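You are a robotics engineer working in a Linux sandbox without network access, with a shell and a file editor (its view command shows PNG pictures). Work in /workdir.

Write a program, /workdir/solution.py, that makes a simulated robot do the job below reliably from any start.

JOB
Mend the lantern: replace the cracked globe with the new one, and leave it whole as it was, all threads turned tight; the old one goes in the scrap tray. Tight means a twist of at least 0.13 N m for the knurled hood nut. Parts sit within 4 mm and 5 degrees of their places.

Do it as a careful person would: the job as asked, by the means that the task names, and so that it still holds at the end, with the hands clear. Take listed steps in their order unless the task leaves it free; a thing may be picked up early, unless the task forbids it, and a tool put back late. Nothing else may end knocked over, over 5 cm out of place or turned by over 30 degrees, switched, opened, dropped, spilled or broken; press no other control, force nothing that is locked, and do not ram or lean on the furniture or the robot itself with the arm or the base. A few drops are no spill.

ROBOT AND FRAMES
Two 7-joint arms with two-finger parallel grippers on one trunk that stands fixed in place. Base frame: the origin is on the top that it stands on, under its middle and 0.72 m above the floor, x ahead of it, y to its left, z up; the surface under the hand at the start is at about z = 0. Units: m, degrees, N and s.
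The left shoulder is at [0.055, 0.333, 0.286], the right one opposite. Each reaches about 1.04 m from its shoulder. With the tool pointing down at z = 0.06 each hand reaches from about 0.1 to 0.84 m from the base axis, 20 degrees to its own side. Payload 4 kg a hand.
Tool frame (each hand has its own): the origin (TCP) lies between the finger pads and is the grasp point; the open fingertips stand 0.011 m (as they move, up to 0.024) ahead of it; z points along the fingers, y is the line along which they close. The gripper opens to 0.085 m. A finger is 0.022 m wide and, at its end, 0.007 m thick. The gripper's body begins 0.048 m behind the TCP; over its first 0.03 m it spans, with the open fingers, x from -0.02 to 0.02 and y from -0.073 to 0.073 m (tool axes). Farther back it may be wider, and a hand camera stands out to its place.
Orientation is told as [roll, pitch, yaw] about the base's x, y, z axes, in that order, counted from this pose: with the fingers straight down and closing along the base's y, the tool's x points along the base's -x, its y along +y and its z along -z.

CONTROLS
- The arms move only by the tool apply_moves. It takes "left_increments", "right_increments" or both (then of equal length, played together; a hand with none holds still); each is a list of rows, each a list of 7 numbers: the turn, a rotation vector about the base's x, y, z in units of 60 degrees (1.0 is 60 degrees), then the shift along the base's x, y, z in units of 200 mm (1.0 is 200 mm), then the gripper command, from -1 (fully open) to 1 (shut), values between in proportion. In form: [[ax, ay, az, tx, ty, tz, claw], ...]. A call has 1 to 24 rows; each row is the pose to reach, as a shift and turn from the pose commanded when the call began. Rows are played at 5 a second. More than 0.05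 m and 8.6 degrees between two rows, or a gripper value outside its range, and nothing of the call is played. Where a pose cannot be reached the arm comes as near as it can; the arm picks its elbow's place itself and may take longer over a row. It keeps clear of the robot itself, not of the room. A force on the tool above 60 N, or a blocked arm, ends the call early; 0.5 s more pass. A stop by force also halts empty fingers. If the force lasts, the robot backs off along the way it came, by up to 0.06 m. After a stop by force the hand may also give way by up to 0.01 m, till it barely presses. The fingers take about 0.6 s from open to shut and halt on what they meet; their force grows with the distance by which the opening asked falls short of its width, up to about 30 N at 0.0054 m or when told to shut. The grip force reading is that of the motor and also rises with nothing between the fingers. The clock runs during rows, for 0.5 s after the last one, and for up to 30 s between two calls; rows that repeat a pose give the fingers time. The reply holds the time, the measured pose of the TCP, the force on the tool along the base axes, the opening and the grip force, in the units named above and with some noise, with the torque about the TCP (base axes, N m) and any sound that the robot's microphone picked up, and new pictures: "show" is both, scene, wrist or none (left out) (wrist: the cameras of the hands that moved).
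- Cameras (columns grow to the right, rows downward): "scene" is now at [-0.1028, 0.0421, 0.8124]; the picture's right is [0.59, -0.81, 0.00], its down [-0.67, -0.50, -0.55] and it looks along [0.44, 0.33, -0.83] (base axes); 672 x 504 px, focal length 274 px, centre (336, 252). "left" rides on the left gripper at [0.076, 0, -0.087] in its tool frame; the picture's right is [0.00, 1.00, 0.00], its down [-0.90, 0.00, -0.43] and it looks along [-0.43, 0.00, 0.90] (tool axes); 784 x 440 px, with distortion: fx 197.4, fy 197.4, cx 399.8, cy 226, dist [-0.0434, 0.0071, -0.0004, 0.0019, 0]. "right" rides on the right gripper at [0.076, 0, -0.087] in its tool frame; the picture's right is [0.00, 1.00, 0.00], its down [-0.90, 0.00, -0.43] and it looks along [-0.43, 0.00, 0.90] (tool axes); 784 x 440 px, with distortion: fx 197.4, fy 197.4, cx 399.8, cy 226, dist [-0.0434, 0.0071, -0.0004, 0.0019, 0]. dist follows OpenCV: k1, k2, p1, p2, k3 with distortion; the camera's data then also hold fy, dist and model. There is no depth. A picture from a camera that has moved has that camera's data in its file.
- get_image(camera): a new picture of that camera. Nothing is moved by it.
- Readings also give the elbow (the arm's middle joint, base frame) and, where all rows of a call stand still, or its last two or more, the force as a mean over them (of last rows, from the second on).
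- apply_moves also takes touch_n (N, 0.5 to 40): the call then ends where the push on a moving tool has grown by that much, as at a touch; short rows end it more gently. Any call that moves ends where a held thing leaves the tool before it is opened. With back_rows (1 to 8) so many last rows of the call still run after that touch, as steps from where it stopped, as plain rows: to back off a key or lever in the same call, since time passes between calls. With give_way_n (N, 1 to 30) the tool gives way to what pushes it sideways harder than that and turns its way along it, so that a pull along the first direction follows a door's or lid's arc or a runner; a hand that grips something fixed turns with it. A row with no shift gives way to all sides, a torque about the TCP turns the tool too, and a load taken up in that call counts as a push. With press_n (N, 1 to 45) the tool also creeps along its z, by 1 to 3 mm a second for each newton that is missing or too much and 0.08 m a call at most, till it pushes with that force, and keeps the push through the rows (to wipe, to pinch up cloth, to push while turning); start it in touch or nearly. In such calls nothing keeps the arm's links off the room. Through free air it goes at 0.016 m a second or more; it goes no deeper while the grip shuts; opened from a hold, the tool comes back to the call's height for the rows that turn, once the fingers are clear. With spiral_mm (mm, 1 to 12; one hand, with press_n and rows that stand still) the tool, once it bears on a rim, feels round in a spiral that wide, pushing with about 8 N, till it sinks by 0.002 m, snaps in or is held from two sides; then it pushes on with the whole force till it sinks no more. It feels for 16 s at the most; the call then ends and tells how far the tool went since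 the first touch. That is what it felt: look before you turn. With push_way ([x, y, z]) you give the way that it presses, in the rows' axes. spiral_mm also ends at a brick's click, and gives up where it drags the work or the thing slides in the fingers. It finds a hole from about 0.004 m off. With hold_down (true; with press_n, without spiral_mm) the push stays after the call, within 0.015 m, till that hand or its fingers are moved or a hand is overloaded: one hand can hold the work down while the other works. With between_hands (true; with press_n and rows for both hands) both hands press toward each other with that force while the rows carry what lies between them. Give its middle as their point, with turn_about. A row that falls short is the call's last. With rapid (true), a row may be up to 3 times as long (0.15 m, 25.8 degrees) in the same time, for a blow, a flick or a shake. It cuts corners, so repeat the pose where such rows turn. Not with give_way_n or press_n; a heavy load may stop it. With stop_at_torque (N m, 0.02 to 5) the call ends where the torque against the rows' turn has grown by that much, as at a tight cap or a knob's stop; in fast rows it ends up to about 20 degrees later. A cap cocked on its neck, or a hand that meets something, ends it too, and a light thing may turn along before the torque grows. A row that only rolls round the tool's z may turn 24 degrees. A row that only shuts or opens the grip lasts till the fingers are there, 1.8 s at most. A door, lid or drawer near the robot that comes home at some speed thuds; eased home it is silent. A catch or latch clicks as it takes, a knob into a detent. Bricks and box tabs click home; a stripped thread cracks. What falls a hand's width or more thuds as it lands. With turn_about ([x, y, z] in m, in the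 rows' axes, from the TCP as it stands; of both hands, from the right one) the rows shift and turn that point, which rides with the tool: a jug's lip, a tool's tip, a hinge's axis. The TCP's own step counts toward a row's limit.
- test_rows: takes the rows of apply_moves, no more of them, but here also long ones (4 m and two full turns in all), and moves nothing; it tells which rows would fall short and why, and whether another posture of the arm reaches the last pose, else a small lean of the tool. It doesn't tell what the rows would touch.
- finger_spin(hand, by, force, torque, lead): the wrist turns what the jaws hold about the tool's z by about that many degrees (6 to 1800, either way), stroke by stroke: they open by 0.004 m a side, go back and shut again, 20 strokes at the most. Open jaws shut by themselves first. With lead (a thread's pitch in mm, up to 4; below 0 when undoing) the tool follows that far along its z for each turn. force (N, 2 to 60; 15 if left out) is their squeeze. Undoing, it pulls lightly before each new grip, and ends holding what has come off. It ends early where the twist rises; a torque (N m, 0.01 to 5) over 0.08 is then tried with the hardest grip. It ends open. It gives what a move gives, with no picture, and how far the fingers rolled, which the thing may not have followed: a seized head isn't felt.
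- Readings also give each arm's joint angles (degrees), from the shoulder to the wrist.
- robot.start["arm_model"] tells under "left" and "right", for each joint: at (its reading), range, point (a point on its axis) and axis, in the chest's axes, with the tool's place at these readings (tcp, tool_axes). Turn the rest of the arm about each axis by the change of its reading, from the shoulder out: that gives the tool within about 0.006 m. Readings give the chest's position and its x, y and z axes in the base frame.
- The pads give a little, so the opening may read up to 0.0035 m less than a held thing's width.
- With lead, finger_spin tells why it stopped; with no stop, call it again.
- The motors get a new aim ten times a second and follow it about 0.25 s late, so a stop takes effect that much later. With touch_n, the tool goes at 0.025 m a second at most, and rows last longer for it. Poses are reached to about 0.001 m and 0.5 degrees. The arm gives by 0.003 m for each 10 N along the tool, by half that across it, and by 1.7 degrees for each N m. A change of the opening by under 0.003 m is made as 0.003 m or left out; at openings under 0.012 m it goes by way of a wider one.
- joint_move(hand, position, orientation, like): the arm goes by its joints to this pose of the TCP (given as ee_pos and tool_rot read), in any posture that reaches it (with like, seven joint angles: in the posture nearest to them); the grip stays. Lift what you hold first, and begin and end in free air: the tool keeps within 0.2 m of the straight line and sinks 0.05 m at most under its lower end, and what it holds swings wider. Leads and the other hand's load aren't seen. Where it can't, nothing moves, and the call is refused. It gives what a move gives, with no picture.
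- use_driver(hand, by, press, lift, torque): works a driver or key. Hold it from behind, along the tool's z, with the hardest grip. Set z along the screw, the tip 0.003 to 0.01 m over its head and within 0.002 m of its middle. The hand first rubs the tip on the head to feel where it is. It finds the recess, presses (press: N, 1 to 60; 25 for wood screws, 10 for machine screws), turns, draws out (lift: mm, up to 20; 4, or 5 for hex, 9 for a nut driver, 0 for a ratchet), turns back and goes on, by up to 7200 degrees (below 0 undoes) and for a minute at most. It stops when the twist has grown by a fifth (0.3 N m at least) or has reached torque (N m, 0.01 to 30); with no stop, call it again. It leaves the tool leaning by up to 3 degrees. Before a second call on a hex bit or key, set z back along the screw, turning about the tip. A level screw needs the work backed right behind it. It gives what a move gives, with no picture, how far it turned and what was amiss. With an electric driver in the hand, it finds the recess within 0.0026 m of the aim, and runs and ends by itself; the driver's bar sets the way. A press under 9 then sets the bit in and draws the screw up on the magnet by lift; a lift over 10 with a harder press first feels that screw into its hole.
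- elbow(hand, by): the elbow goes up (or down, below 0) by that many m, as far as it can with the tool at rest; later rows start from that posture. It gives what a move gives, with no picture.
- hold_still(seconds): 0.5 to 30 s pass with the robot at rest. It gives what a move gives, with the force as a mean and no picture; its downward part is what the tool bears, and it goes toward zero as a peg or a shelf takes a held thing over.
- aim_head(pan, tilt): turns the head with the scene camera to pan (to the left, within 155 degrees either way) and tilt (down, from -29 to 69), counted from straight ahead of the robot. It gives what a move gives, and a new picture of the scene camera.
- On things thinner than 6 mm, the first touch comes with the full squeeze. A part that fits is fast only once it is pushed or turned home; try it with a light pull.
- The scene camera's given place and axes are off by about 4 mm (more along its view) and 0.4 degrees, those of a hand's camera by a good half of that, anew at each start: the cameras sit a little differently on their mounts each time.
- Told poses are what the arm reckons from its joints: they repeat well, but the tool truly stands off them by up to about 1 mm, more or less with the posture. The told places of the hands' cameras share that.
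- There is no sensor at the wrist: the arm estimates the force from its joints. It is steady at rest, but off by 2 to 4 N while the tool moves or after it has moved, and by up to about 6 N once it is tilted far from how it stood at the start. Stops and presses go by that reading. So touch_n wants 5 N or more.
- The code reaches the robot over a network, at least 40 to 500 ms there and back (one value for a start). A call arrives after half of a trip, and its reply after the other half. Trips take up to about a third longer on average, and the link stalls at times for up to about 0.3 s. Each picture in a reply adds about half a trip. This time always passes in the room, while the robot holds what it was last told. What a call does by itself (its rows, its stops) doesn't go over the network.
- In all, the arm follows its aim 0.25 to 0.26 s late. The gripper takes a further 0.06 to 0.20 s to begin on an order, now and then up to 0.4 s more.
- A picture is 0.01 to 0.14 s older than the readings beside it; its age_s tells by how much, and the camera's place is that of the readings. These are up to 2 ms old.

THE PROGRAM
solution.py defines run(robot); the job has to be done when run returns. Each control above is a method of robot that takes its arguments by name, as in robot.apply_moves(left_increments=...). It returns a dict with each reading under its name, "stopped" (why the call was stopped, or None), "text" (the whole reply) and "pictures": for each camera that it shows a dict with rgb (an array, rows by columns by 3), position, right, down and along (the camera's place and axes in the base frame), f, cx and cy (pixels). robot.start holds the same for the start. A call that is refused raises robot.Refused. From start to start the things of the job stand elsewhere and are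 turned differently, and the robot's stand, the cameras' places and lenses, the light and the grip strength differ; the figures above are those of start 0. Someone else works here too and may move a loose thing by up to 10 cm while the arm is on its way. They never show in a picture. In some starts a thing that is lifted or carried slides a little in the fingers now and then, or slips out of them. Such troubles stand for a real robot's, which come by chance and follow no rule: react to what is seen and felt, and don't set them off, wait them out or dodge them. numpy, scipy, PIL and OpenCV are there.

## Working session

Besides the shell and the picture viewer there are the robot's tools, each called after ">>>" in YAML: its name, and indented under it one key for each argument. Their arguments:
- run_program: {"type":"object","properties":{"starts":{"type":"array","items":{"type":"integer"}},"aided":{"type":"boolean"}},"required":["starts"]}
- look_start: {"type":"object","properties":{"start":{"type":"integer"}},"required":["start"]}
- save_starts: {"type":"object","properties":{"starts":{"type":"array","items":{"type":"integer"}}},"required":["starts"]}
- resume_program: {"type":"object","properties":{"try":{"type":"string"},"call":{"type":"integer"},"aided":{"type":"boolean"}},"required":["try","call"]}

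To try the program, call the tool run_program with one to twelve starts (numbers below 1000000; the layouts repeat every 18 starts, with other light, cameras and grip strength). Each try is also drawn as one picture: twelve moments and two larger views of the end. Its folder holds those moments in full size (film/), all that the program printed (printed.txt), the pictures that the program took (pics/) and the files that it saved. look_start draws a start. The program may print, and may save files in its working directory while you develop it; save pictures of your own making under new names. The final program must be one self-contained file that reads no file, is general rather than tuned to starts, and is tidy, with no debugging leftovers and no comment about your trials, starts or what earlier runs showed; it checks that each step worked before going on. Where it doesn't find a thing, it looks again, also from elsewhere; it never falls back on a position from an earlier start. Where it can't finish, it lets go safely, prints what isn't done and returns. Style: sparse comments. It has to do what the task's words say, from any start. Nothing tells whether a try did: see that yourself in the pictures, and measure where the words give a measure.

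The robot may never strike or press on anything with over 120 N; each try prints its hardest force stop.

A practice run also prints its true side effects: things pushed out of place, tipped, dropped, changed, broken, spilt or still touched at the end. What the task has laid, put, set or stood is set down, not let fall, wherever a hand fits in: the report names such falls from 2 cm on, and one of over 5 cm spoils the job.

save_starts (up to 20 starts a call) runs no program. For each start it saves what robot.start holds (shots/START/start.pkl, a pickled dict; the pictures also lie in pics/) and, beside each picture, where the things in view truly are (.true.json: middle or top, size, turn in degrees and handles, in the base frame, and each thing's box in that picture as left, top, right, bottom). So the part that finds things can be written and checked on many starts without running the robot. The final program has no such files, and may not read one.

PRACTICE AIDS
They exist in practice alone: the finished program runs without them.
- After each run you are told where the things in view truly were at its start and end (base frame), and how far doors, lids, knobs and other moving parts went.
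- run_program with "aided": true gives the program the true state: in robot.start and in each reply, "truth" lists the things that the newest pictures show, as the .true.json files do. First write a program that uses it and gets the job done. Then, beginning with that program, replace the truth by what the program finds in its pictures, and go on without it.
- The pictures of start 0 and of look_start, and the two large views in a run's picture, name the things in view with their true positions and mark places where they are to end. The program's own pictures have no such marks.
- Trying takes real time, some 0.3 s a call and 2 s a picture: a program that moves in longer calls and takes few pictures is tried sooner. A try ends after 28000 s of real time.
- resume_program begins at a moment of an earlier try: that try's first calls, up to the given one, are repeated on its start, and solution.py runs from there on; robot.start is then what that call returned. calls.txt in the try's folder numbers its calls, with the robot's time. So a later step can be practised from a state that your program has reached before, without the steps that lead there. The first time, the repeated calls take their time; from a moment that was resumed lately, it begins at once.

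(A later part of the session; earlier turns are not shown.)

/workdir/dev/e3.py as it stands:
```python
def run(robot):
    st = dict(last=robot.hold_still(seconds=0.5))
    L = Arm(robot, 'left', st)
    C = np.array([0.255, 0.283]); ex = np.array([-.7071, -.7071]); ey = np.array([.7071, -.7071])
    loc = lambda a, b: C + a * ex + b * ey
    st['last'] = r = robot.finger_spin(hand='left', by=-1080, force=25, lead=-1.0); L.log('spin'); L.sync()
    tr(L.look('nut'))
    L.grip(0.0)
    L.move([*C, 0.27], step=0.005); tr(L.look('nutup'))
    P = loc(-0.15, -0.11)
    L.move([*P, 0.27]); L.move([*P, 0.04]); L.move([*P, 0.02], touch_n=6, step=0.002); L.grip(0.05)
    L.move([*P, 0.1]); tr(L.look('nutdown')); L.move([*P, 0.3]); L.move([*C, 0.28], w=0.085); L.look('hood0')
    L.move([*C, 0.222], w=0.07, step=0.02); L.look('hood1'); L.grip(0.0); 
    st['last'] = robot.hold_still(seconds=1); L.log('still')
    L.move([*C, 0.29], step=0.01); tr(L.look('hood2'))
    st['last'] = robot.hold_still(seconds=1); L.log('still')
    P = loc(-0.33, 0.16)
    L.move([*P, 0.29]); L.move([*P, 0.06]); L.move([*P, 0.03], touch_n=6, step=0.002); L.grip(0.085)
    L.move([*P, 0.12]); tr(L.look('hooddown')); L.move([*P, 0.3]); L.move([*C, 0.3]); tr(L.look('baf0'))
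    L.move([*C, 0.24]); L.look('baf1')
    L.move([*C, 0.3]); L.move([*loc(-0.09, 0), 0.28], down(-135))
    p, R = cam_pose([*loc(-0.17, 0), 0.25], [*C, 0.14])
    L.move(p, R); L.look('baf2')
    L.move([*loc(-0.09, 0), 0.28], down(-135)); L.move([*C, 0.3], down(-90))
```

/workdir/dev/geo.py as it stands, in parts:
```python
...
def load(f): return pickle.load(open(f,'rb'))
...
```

```bash
cd /workdir
cat > dev/vis0.py <<'EOF'
import numpy as np, cv2, pickle
from scipy.spatial.transform import Rotation as Rot
from scipy.optimize import least_squares
UP = np.array([0, 0, 1.0])
def unit(v): return v / np.linalg.norm(v, axis=-1, keepdims=True)
class View:
    def __init__(s, pic, fix=np.zeros(6)):
        s.pic = pic
        s.img = cv2.GaussianBlur(pic['rgb'].astype(np.float32), (0, 0), 0.6)
        s.R0 = Rot.from_matrix(np.array([pic['right'], pic['down'], pic['along']]).T).as_matrix()
        s.mount(fix)
    def mount(s, fix):
        s.t = s.pic['position'] + s.R0 @ fix[:3]; s.R = s.R0 @ Rot.from_rotvec(fix[3:]).as_matrix()
    def project(s, P):
        d = (np.asarray(P, float) - s.t) @ s.R; pic = s.pic
        x, y = d[..., 0] / d[..., 2], d[..., 1] / d[..., 2]
        k1, k2, p1, p2, k3 = pic.get('dist', np.zeros(5)); r2 = x*x + y*y; k = 1 + r2*(k1 + r2*(k2 + r2*k3))
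        x, y = x*k + 2*p1*x*y + p2*(r2 + 2*x*x), y*k + p1*(r2 + 2*y*y) + 2*p2*x*y
        return np.stack([pic['cx'] + pic['f']*x, pic['cy'] + pic.get('fy', pic['f'])*y], -1)
    def at(s, uv, img=None):
        uv = uv.astype(np.float32)
        return cv2.remap(s.img if img is None else img, uv[..., 0], uv[..., 1], cv2.INTER_CUBIC)
ANG = np.radians(np.arange(0, 360, 3.0)); RING = np.stack([np.cos(ANG), np.sin(ANG), 0 * ANG], -1)
def edges(v, c, r, reach):
    P = c + r * RING; u = v.project(P)
    t = unit(np.roll(u, -1, 0) - np.roll(u, 1, 0)); n = np.stack([t[:, 1], -t[:, 0]], -1)
    n *= np.sign(np.sum(n * (u - u.mean(0))))
    s = np.arange(-reach - 1, reach + 1.01, 0.25)
    prof = v.at(u[:, None] + s[:, None] * n[:, None])
    g = np.linalg.norm(prof[:, 4:] - prof[:, :-4], axis=-1); s = s[2:-2]
    k = np.argmax(g * (1 - 0.3 * (s / (reach + 1)) ** 2), 1).clip(1, len(s) - 2); i = np.arange(len(k))
    a, b, cc = g[i, k - 1], g[i, k], g[i, k + 1]
    d = s[k] + 0.25 * np.clip(0.5 * (a - cc) / np.minimum(a - 2 * b + cc, -1e-6), -1, 1)
    ok = (b > 8) & (np.abs(d) < reach) & (prof.max(-1).min(1) > 55)
    return u + d[:, None] * n, n, ok
EOF
cat > dev/polar.py <<'EOF'
import sys; sys.path.insert(0,'dev')
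from vis0 import *
from PIL import Image
L=lambda f: pickle.load(open(f,'rb'))
A='runs/006_start4/'; B='runs/007_start4/'; D='runs/009_start4/'; E='runs/010_start4/'
# obs: file, object key, circle key, z offset of object
circ=dict(hood=[0.064,0.178],baf=[0.044,0.177],chim=[0.012,0.209],gout=[0.045,0.173],gin=[0.032,0.173],crown=[0.026,0.213])
obs=[(A+f'cal{k}','c0','hood',0) for k in range(4)]+[(A+'hood0','c1','hood',0),(A+'nutup','c1','hood',0),(A+'hood1','c2','hood',0)]
obs+=[(A+'baf0','c3',k,0) for k in('baf','chim')]+[(A+'baf1','c3',k,0) for k in('baf','chim')]
obs+=[(B+n,'c4',k,0) for n in('g0','g1') for k in('gout','gin')]+[(D+n,'c4',k,0) for n in('u0','u1','u2') for k in('gout','gin')]
obs+=[(A+'hooddown','h','hood',-0.177),(E+'ood0','h','hood',-0.177),(D+'o1','h','hood',-0.177),(B+'b2','b','baf',-0.173),(E+'fle0','b','baf',-0.173),(B+'b2','b','chim',-0.173),(E+'fle0','b','chim',-0.173)]
obj=dict(c0=[.382,.212],c1=[.3826,.212],c2=[.3826,.212],c3=[.3826,.212],c4=[.3826,.212],h=[.56,.248],b=[.263,.134])
V={f:View(L(f+'.pkl')['pic']) for f,_,_,_ in obs}
ck=list(circ); ok_=list(obj)
x0=np.r_[np.zeros(6),np.ravel([circ[k] for k in ck]),np.ravel([obj[k] for k in ok_])]
sig=np.r_[[.003]*3,[.005]*3,[.003,.002]*len(ck),[.005]*2*len(ok_)]; sig[7]=0.0003
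def unpack(x): return x[:6],dict(zip(ck,x[6:6+2*len(ck)].reshape(-1,2))),dict(zip(ok_,x[6+2*len(ck):].reshape(-1,2)))
x=x0.copy()
for reach in (5,3,2,1.5):
    fix,C,O=unpack(x); M=[]
    for f,o,k,dz in obs:
        V[f].mount(fix); M.append(edges(V[f],np.r_[O[o],C[k][1]+dz],C[k][0],reach))
    def res(x,split=False):
        fix,C,O=unpack(x); out=[]
        for (f,o,k,dz),(e,n,ok) in zip(obs,M):
            V[f].mount(fix); out.append(np.sum((V[f].project(np.r_[O[o],C[k][1]+dz]+C[k][0]*RING)-e)*n,1)[ok])
        return out if split else np.r_[np.concatenate(out),(x-x0)/sig*0.5]
    x=least_squares(res,x,x_scale=sig,loss='cauchy',f_scale=0.3).x
fix,C,O=unpack(x); print(fix[:3]*1000,np.degrees(fix[3:])); print({k:(v*1000).round(2).tolist() for k,v in C.items()},{k:(v*1000).round(2).tolist() for k,v in O.items()})
for ob,r in zip(obs,res(x,True)): print(ob[0][-9:],ob[2],len(r),np.median(r).round(2),np.median(np.abs(r)).round(2),end=' | ')
np.save('dev/fix4.npy',fix)
EOF
python3 dev/polar.py
```

```text
[ 0.4626843  -0.68196574 -8.73563835] [-0.13580615 -0.06750495  0.27635266]
{'hood': [64.06, 180.06], 'baf': [44.55, 179.17], 'chim': [12.54, 211.0], 'gout': [46.73, 173.71], 'gin': [33.5, 173.77], 'crown': [26.0, 213.0]} {'c0': [381.47, 212.21], 'c1': [382.84, 211.8], 'c2': [382.69, 212.71], 'c3': [383.48, 211.75], 'c4': [382.67, 211.97], 'h': [559.85, 247.47], 'b': [263.99, 133.57]}
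art4/cal0 hood 117 -0.04 0.1 | art4/cal1 hood 118 -0.06 0.11 | art4/cal2 hood 119 -0.11 0.16 | art4/cal3 hood 116 -0.03 0.12 | rt4/hood0 hood 118 -0.03 0.17 | rt4/nutup hood 95 -0.06 0.2 | rt4/hood1 hood 103 0.13 0.17 | art4/baf0 baf 112 -0.03 0.14 | art4/baf0 chim 112 0.08 0.34 | art4/baf1 baf 115 0.04 0.16 | art4/baf1 chim 113 -0.21 0.28 | start4/g0 gout 114 0.02 0.18 | start4/g0 gin 119 0.11 0.26 | start4/g1 gout 114 -0.21 0.3 | start4/g1 gin 118 0.16 0.38 | start4/u0 gout 96 -0.04 0.17 | start4/u0 gin 90 -0.23 0.33 | start4/u1 gout 87 -0.01 0.27 | start4/u1 gin 86 -0.19 0.35 | start4/u2 gout 93 0.36 0.46 | start4/u2 gin 91 -0.03 0.35 | /hooddown hood 120 0.09 0.13 | art4/ood0 hood 120 0.08 0.11 | start4/o1 hood 79 -0.03 0.12 | start4/b2 baf 119 0.02 0.08 | art4/fle0 baf 115 -0.03 0.11 | start4/b2 chim 120 0.09 0.22 | art4/fle0 chim 120 0.06 0.21 | 
```

```bash
cd /workdir && ls dev runs && cat dev/base.py
```

```text
dev:
base.py
e1.py
e2.py
e3.py
e4.py
e5.py
e6.py
e7.py
e8.py
fix4.npy
geo.py
mont.py
polar.py
vis0.py

runs:
002_start0
003_start0
004_start0
005_start12
005_start4
006_start12
006_start4
007_start4
008_start4
009_start4
010_start4
import numpy as np, cv2, pickle, time
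T0=time.time()
from scipy.spatial.transform import Rotation as Rot
R0 = np.diag([-1.0, 1.0, -1.0])
CAM_AT = np.array([0.076, 0, -0.087])
def rot_of(rpy): return Rot.from_euler('xyz', rpy, degrees=True).as_matrix() @ R0
def rpy_of(R): return Rot.from_matrix(R @ R0.T).as_euler('xyz', degrees=True)
def down(yaw, pitch=0): return rot_of([0, pitch, yaw])
def claw(w): return float(np.clip(1 - 2 * w / 0.085, -1, 1))
class Arm:
    def __init__(s, robot, side, st):
        s.robot, s.side, s.st = robot, side, st
        s.sync(); s.g = claw(s.width)
    def sync(s):
        s.p, s.R = s.pos.copy(), s.rot.copy()
    def rd(s, k): return s.st['last'][s.side + '_' + k]
    pos = property(lambda s: np.array(s.rd('ee_pos')))
    rot = property(lambda s: rot_of(s.rd('tool_rot')))
    width = property(lambda s: s.rd('grip_width'))
    force = property(lambda s: np.array(s.rd('force')))
    def log(s, tag):
        r = s.st['last']
        print(f"[{r['time']:.0f}] {tag} {s.side[0]} p={s.rd('ee_pos')} r={s.rd('tool_rot')} F={s.rd('force')} w={s.width} gf={s.rd('gripper_force')} q={[round(x) for x in s.rd('joint angles')]}".replace(', ', ','))
        ex = [l[:170].replace('the force on the tool changed by as much as was asked', 'TOUCH').split('; the commanded')[0] for l in r['text'].split('\n') if not l.startswith(('left_', 'right_', 'time', 'chest', 'head', 'truth', 'left joints', 'right joints'))]
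        if ex: print('     ', ex)
    def move(s, p=None, R=None, w=None, step=0.04, turn=8, hold=0, tag='move', **kw):
        p = s.p if p is None else np.array(p, float); R = s.R if R is None else R
        if w is not None: s.g = claw(w)
        while True:
            d = p - s.p; rv = Rot.from_matrix(R @ s.R.T).as_rotvec(degrees=True)
            n = max(1, int(np.ceil(max(np.linalg.norm(d) / step, np.linalg.norm(rv) / turn))))
            m = min(n, 24 - hold)
            rows = [[*map(float, rv * k / n / 60), *map(float, d * k / n / 0.2), s.g] for k in range(1, m + 1)]
            if m == n: rows += [rows[-1]] * hold
            r = s.st['last'] = s.robot.apply_moves(**{s.side + '_increments': rows}, **kw)
            if tag != 'move' or kw or r['stopped'] or 'reach' in r['text']: s.log(tag)
            if 'out of reach' in r['text']: raise RuntimeError('short')
            if r['stopped']:
                s.sync(); return r
            s.p = s.p + d * m / n; s.R = Rot.from_rotvec(rv * m / n, degrees=True).as_matrix() @ s.R
            if m == n: return r
    def grip(s, w, **kw): return s.move(w=w, tag=f'grip{w}', **kw)
    def jump(s, p, R, like=None):
        kw = {} if like is None else dict(like=[float(x) for x in like])
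        s.st['last'] = s.robot.joint_move(hand=s.side, position=[float(x) for x in p], orientation=[float(x) for x in rpy_of(R)], **kw)
        s.log('jump'); s.p, s.R = np.array(p, float), R
    def look(s, name=None, cam=None):
        cam = cam or s.side
        r = s.robot.get_image(camera=cam)
        pic = r['pictures'][cam]
        if name:
            pickle.dump(dict(pic=pic, truth=r.get('truth'), p=s.pos, R=s.rot), open(name + '.pkl', 'wb'))
        return r
def cam_pose(eye, target):
    d = np.array(target, float) - eye
    yaw = np.degrees(np.arctan2(d[1], d[0])); off = np.degrees(np.arctan2(np.hypot(d[0], d[1]), -d[2]))
    R = down(yaw, -(off - 25.5))
    return np.array(eye) - R @ CAM_AT, R

def ext(w): return 0.011 + np.sqrt(0.05715**2 - (w / 2 - 0.0054)**2) - 0.0435
def tr(r, *names):
    for t in r.get('truth') or []:
        if t['name'] in names: print('    T', t['name'], t['centre'], t['yaw'], t['tilt'], t['foot_top_z'])

from scipy.optimize import least_squares
class Kin:
    def __init__(s, start, side):
        m = start['arm_model'][side]; c = np.array(start['chest position'])
        s.at, s.range = np.array(m['at']), np.array(m['range'])
        s.pt, s.ax = np.array(m['point']) + c, np.array(m['axis'])
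        s.tcp, s.R = np.array(m['tcp']) + c, np.array(m['tool_axes']).T
        s.base = s.pt[0, :2]
    def fk(s, q):
        Rs = Rot.from_rotvec(s.ax * np.radians(q - s.at)[:, None]).as_matrix()
        R, t, pts = np.eye(3), np.zeros(3), []
        for Ri, p in zip(Rs, s.pt):
            pts.append(R @ p + t); t = t + R @ (p - Ri @ p); R = R @ Ri
        return R @ s.tcp + t, R @ s.R, np.array(pts)
    def az(s, p): return np.degrees(np.arctan2(p[1] - s.base[1], p[0] - s.base[0]))
    def ik(s, p, R):
        q0 = np.array([s.az(p - 0.31 * R[:, 2]) * s.ax[0, 2], 10, 0, 100, 0, 70, 0])
        def f(q):
            a, B, _ = s.fk(q)
            return np.r_[(a - p) * 1000, Rot.from_matrix(B @ R.T).as_rotvec(degrees=True) * 3, q[2] * 0.1]
        return least_squares(f, q0).x
```

```bash
cd /workdir && cat dev/vis0.py dev/geo.py dev/mont.py && cat dev/polar.py && cat dev/e8.py
```

```text
import numpy as np, cv2, pickle
from scipy.spatial.transform import Rotation as Rot
from scipy.optimize import least_squares
UP = np.array([0, 0, 1.0])
def unit(v): return v / np.linalg.norm(v, axis=-1, keepdims=True)
class View:
    def __init__(s, pic, fix=np.zeros(6)):
        s.pic = pic
        s.img = cv2.GaussianBlur(pic['rgb'].astype(np.float32), (0, 0), 0.6)
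        s.R0 = Rot.from_matrix(np.array([pic['right'], pic['down'], pic['along']]).T).as_matrix()
        s.mount(fix)
    def mount(s, fix):
        s.t = s.pic['position'] + s.R0 @ fix[:3]; s.R = s.R0 @ Rot.from_rotvec(fix[3:]).as_matrix()
    def project(s, P):
        d = (np.asarray(P, float) - s.t) @ s.R; pic = s.pic
        x, y = d[..., 0] / d[..., 2], d[..., 1] / d[..., 2]
        k1, k2, p1, p2, k3 = pic.get('dist', np.zeros(5)); r2 = x*x + y*y; k = 1 + r2*(k1 + r2*(k2 + r2*k3))
        x, y = x*k + 2*p1*x*y + p2*(r2 + 2*x*x), y*k + p1*(r2 + 2*y*y) + 2*p2*x*y
        return np.stack([pic['cx'] + pic['f']*x, pic['cy'] + pic.get('fy', pic['f'])*y], -1)
    def at(s, uv, img=None):
        uv = uv.astype(np.float32)
        return cv2.remap(s.img if img is None else img, uv[..., 0], uv[..., 1], cv2.INTER_CUBIC)
ANG = np.radians(np.arange(0, 360, 3.0)); RING = np.stack([np.cos(ANG), np.sin(ANG), 0 * ANG], -1)
def edges(v, c, r, reach):
    P = c + r * RING; u = v.project(P)
    t = unit(np.roll(u, -1, 0) - np.roll(u, 1, 0)); n = np.stack([t[:, 1], -t[:, 0]], -1)
    n *= np.sign(np.sum(n * (u - u.mean(0))))
    s = np.arange(-reach - 1, reach + 1.01, 0.25)
    prof = v.at(u[:, None] + s[:, None] * n[:, None])
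    g = np.linalg.norm(prof[:, 4:] - prof[:, :-4], axis=-1); s = s[2:-2]
    k = np.argmax(g * (1 - 0.3 * (s / (reach + 1)) ** 2), 1).clip(1, len(s) - 2); i = np.arange(len(k))
    a, b, cc = g[i, k - 1], g[i, k], g[i, k + 1]
    d = s[k] + 0.25 * np.clip(0.5 * (a - cc) / np.minimum(a - 2 * b + cc, -1e-6), -1, 1)
    ok = (b > 8) & (np.abs(d) < reach) & (prof.max(-1).min(1) > 55)
    return u + d[:, None] * n, n, ok
import numpy as np, cv2, pickle
def load(f): return pickle.load(open(f,'rb'))
def proj(pic, P):
    d = np.asarray(P, float) - pic['position']
    z = d @ pic['along']; x = d @ pic['right'] / z; y = d @ pic['down'] / z
    if 'dist' in pic:
        k1, k2, p1, p2, k3 = pic['dist']; r2 = x*x + y*y; k = 1 + r2*(k1 + r2*(k2 + r2*k3))
        x, y = x*k + 2*p1*x*y + p2*(r2 + 2*x*x), y*k + p1*(r2 + 2*y*y) + 2*p2*x*y
    return np.stack([pic['cx'] + pic['f']*x, pic['cy'] + pic.get('fy', pic['f'])*y], -1)
def ortho(pic, c, z, half=0.07, res=0.0002):
    g = np.arange(-half, half, res); X, Y = np.meshgrid(c[0] + g, c[1] - g)
    uv = proj(pic, np.stack([X, Y, np.full_like(X, z)], -1)).astype(np.float32)
    return cv2.remap(pic['rgb'], uv[..., 0], uv[..., 1], cv2.INTER_CUBIC)
import sys, pickle
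from PIL import Image
# mont.py out cols scale [crop l,t,r,b | -] files...
out, cols, sc, crop = sys.argv[1], int(sys.argv[2]), float(sys.argv[3]), sys.argv[4]
ims = []
for f in sys.argv[5:]:
    im = Image.fromarray(pickle.load(open(f, 'rb'))['pic']['rgb']) if f.endswith('.pkl') else Image.open(f).convert('RGB')
    if crop != '-': im = im.crop(tuple(map(int, crop.split(','))))
    ims.append(im.resize((int(im.width * sc), int(im.height * sc)), Image.LANCZOS))
w = max(i.width for i in ims); h = max(i.height for i in ims)
W = Image.new('RGB', (w * cols, h * ((len(ims) + cols - 1) // cols)))
for k, im in enumerate(ims): W.paste(im, (w * (k % cols), h * (k // cols)))
W.save(out)
import sys; sys.path.insert(0,'dev')
from vis0 import *
from PIL import Image
L=lambda f: pickle.load(open(f,'rb'))
A='runs/006_start4/'; B='runs/007_start4/'; D='runs/009_start4/'; E='runs/010_start4/'
# obs: file, object key, circle key, z offset of object
circ=dict(hood=[0.064,0.178],baf=[0.044,0.177],chim=[0.012,0.209],gout=[0.045,0.173],gin=[0.032,0.173],crown=[0.026,0.213])
obs=[(A+f'cal{k}','c0','hood',0) for k in range(4)]+[(A+'hood0','c1','hood',0),(A+'nutup','c1','hood',0),(A+'hood1','c2','hood',0)]
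obs+=[(A+'baf0','c3',k,0) for k in('baf','chim')]+[(A+'baf1','c3',k,0) for k in('baf','chim')]
obs+=[(B+n,'c4',k,0) for n in('g0','g1') for k in('gout','gin')]+[(D+n,'c4',k,0) for n in('u0','u1','u2') for k in('gout','gin')]
obs+=[(A+'hooddown','h','hood',-0.177),(E+'ood0','h','hood',-0.177),(D+'o1','h','hood',-0.177),(B+'b2','b','baf',-0.173),(E+'fle0','b','baf',-0.173),(B+'b2','b','chim',-0.173),(E+'fle0','b','chim',-0.173)]
obj=dict(c0=[.382,.212],c1=[.3826,.212],c2=[.3826,.212],c3=[.3826,.212],c4=[.3826,.212],h=[.56,.248],b=[.263,.134])
V={f:View(L(f+'.pkl')['pic']) for f,_,_,_ in obs}
ck=list(circ); ok_=list(obj)
x0=np.r_[np.zeros(6),np.ravel([circ[k] for k in ck]),np.ravel([obj[k] for k in ok_])]
sig=np.r_[[.003]*3,[.005]*3,[.003,.002]*len(ck),[.005]*2*len(ok_)]; sig[7]=0.0003
def unpack(x): return x[:6],dict(zip(ck,x[6:6+2*len(ck)].reshape(-1,2))),dict(zip(ok_,x[6+2*len(ck):].reshape(-1,2)))
x=x0.copy()
for reach in (5,3,2,1.5):
    fix,C,O=unpack(x); M=[]
    for f,o,k,dz in obs:
        V[f].mount(fix); M.append(edges(V[f],np.r_[O[o],C[k][1]+dz],C[k][0],reach))
    def res(x,split=False):
        fix,C,O=unpack(x); out=[]
        for (f,o,k,dz),(e,n,ok) in zip(obs,M):
            V[f].mount(fix); out.append(np.sum((V[f].project(np.r_[O[o],C[k][1]+dz]+C[k][0]*RING)-e)*n,1)[ok])
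        return out if split else np.r_[np.concatenate(out),(x-x0)/sig*0.5]
    x=least_squares(res,x,x_scale=sig,loss='cauchy',f_scale=0.3).x
fix,C,O=unpack(x); print(fix[:3]*1000,np.degrees(fix[3:])); print({k:(v*1000).round(2).tolist() for k,v in C.items()},{k:(v*1000).round(2).tolist() for k,v in O.items()})
for ob,r in zip(obs,res(x,True)): print(ob[0][-9:],ob[2],len(r),np.median(r).round(2),np.median(np.abs(r)).round(2),end=' | ')
np.save('dev/fix4.npy',fix)
def run(robot):
    st = dict(last=robot.hold_still(seconds=0.5))
    L = Arm(robot, 'left', st); K = Kin(robot.start, 'left')
    C = np.array([0.3826, 0.2122]); Z = np.array([0, 0, 1.0]); Y = 160
    G = ('heat baffle', 'lantern hood', 'knurled hood nut', 'storm lantern')
    p = np.r_[C, 0.33]; L.jump(p, down(Y), K.ik(p, down(Y)))
    for nm, P, z0, z1, w in (('heat baffle', [0.2623, 0.134], 0.0415, 0.2145, 0.045), ('lantern hood', [0.5595, 0.2478], 0.0442, 0.2212, 0.07), ('knurled hood nut', [0.3537, 0.0562], 0.0258, 0.2445, 0.04)):
        t = nm[-3:]
        L.move([*P, 0.3], w=w); L.move([*P, z0 + 0.05]); L.look(t + '0'); L.move([*P, z0], step=0.01, hold=2); L.grip(0); L.look(t + '1')
        L.move([*P, 0.3]); L.move([*C, 0.3]); L.move([*C, 0.272], hold=2); tr(L.look(t + '2'), nm); L.log('over')
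        L.move([*C, z1 - 0.008], step=0.003, touch_n=5); tr(L.look(t + '3'), nm)
        if t == 'nut': break
        L.grip(w); L.move([*C, 0.265]); tr(L.look(t + '4'), *G)
    for k in range(5):
        st['last'] = r = robot.finger_spin(hand='left', by=720, force=25, lead=1.0, torque=0.2); L.log('spin'); L.sync(); print(L.rd('torque'))
        tr(L.look(f'spin{k}'), *G)
        if r['stopped']: break
```

```bash
cd /workdir && python dev/mont.py /tmp/a.png 2 1.0 - runs/006_start4/cal0.pkl runs/006_start4/cal1.pkl runs/006_start4/hood1.pkl runs/006_start4/baf0.pkl runs/010_start4/fle2.pkl runs/010_start4/nut2.pkl && ls runs/010_start4 && cat runs/010_start4/printed.txt | cut -c1-250 | tail -50
```

```text
calls.txt
film
film.png
fle0.pkl
fle1.pkl
fle2.pkl
fle3.pkl
fle4.pkl
nut0.pkl
nut1.pkl
nut2.pkl
nut3.pkl
ood0.pkl
ood1.pkl
ood2.pkl
ood3.pkl
ood4.pkl
pics
printed.txt
solution.py
spin0.pkl
[425] jump l p=[0.3831,0.2134,0.3298] r=[-0.1,0.1,160.1] F=[0.2,-1.5,1.7] w=0.0248 gf=0.0 q=[22,5,3,97,0,78,0]
[435] grip0 l p=[0.2624,0.1343,0.0416] r=[-0.1,0.0,160.1] F=[-1.6,-1.9,1.6] w=0.0239 gf=38.0 q=[40,29,-5,136,10,15,-34]
    T heat baffle [0.383, 0.212, 0.249] 47.0 0 [0.231, 0.267]
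[443] over l p=[0.3827,0.2119,0.2723] r=[-0.1,0.0,160.1] F=[-0.2,-2.1,0.4] w=0.0239 gf=37.8 q=[20,7,0,105,0,67,0]
[446] move l p=[0.3823,0.212,0.2591] r=[-0.1,0.0,160.1] F=[1.1,-1.4,-0.7] w=0.0239 gf=38.0 q=[20,8,0,107,0,65,0]
      ['stopped in row 6 (left hand): TOUCH']
    T heat baffle [0.383, 0.212, 0.236] 47.0 0 [0.218, 0.254]
[448] grip0.045 l p=[0.3823,0.212,0.2601] r=[-0.1,0.1,160.1] F=[1.2,-2.1,-0.2] w=0.0452 gf=0.0 q=[20,8,0,107,0,65,0]
    T heat baffle [0.382, 0.212, 0.191] 48.0 0 [0.173, 0.209]
    T lantern hood [0.56, 0.248, 0.018] 46.0 0 [0.0, 0.036]
    T knurled hood nut [0.355, 0.056, 0.008] -97.0 0 [0.0, 0.017]
    T storm lantern [0.38, 0.21, 0.11] 45.0 0 [0.0, 0.221]
[459] grip0 l p=[0.5601,0.2482,0.0447] r=[-0.1,0.1,160.2] F=[0.9,-1.2,2.6] w=0.0517 gf=38.1 q=[10,44,2,93,-2,42,12]
    T lantern hood [0.383, 0.213, 0.246] 46.0 0 [0.228, 0.264]
[466] over l p=[0.3829,0.2128,0.2725] r=[-0.1,0.0,160.2] F=[-0.8,-2.1,0.3] w=0.0517 gf=37.2 q=[18,7,-2,105,0,67,0]
[471] move l p=[0.3834,0.2123,0.2318] r=[-0.1,0.1,160.2] F=[-0.1,-1.7,-0.2] w=0.0517 gf=37.5 q=[18,10,-2,110,1,60,-1]
      ['stopped in row 16 (left hand): TOUCH']
    T lantern hood [0.383, 0.213, 0.205] 46.0 0 [0.187, 0.223]
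[473] grip0.07 l p=[0.3833,0.2124,0.2317] r=[-0.1,0.1,160.2] F=[0.2,-1.8,0.8] w=0.07 gf=0.1 q=[18,10,-2,110,1,60,-1]
    T heat baffle [0.382, 0.212, 0.191] 48.0 0 [0.173, 0.209]
    T lantern hood [0.382, 0.212, 0.195] 47.0 0 [0.177, 0.213]
    T knurled hood nut [0.355, 0.056, 0.008] -97.0 0 [0.0, 0.017]
    T storm lantern [0.38, 0.21, 0.11] 45.0 0 [0.0, 0.221]
[484] grip0 l p=[0.3529,0.0565,0.026] r=[-0.1,0.0,160.2] F=[0.0,-1.2,2.4] w=0.0232 gf=38.2 q=[38,38,-6,115,9,27,-32]
    T knurled hood nut [0.385, 0.212, 0.254] -97.0 0 [0.246, 0.262]
[491] over l p=[0.3828,0.2123,0.2719] r=[-0.1,0.1,160.2] F=[-0.5,-3.0,1.2] w=0.0232 gf=37.6 q=[17,7,-3,106,0,67,-1]
[495] move l p=[0.3829,0.2122,0.2459] r=[-0.1,0.0,160.1] F=[-0.7,-2.7,1.2] w=0.0223 gf=37.7 q=[17,9,-3,109,1,62,-1]
      ['stopped in row 10 (left hand): TOUCH']
    T knurled hood nut [0.385, 0.212, 0.23] -87.0 2 [0.221, 0.238]
[516] spin l p=[0.3834,0.2136,0.2444] r=[-0.2,-0.3,179.8] F=[0.1,-1.8,1.7] w=0.0 gf=30.9 q=[18,9,-2,109,0,62,-20]
      ['heard: thud', 'fingers rolled: 160.0', 'strokes: 2', 'stopped: the grip shut on nothing']
[0.1, -0.09, 0.06]
    T heat baffle [0.385, 0.213, 0.191] 48.0 0 [0.173, 0.209]
    T lantern hood [0.385, 0.213, 0.195] 48.0 0 [0.177, 0.213]
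    T knurled hood nut [0.629, 0.234, 0.008] 141.0 180 [0.0, 0.017]
    T storm lantern [0.383, 0.211, 0.11] 45.0 0 [0.0, 0.221]
```

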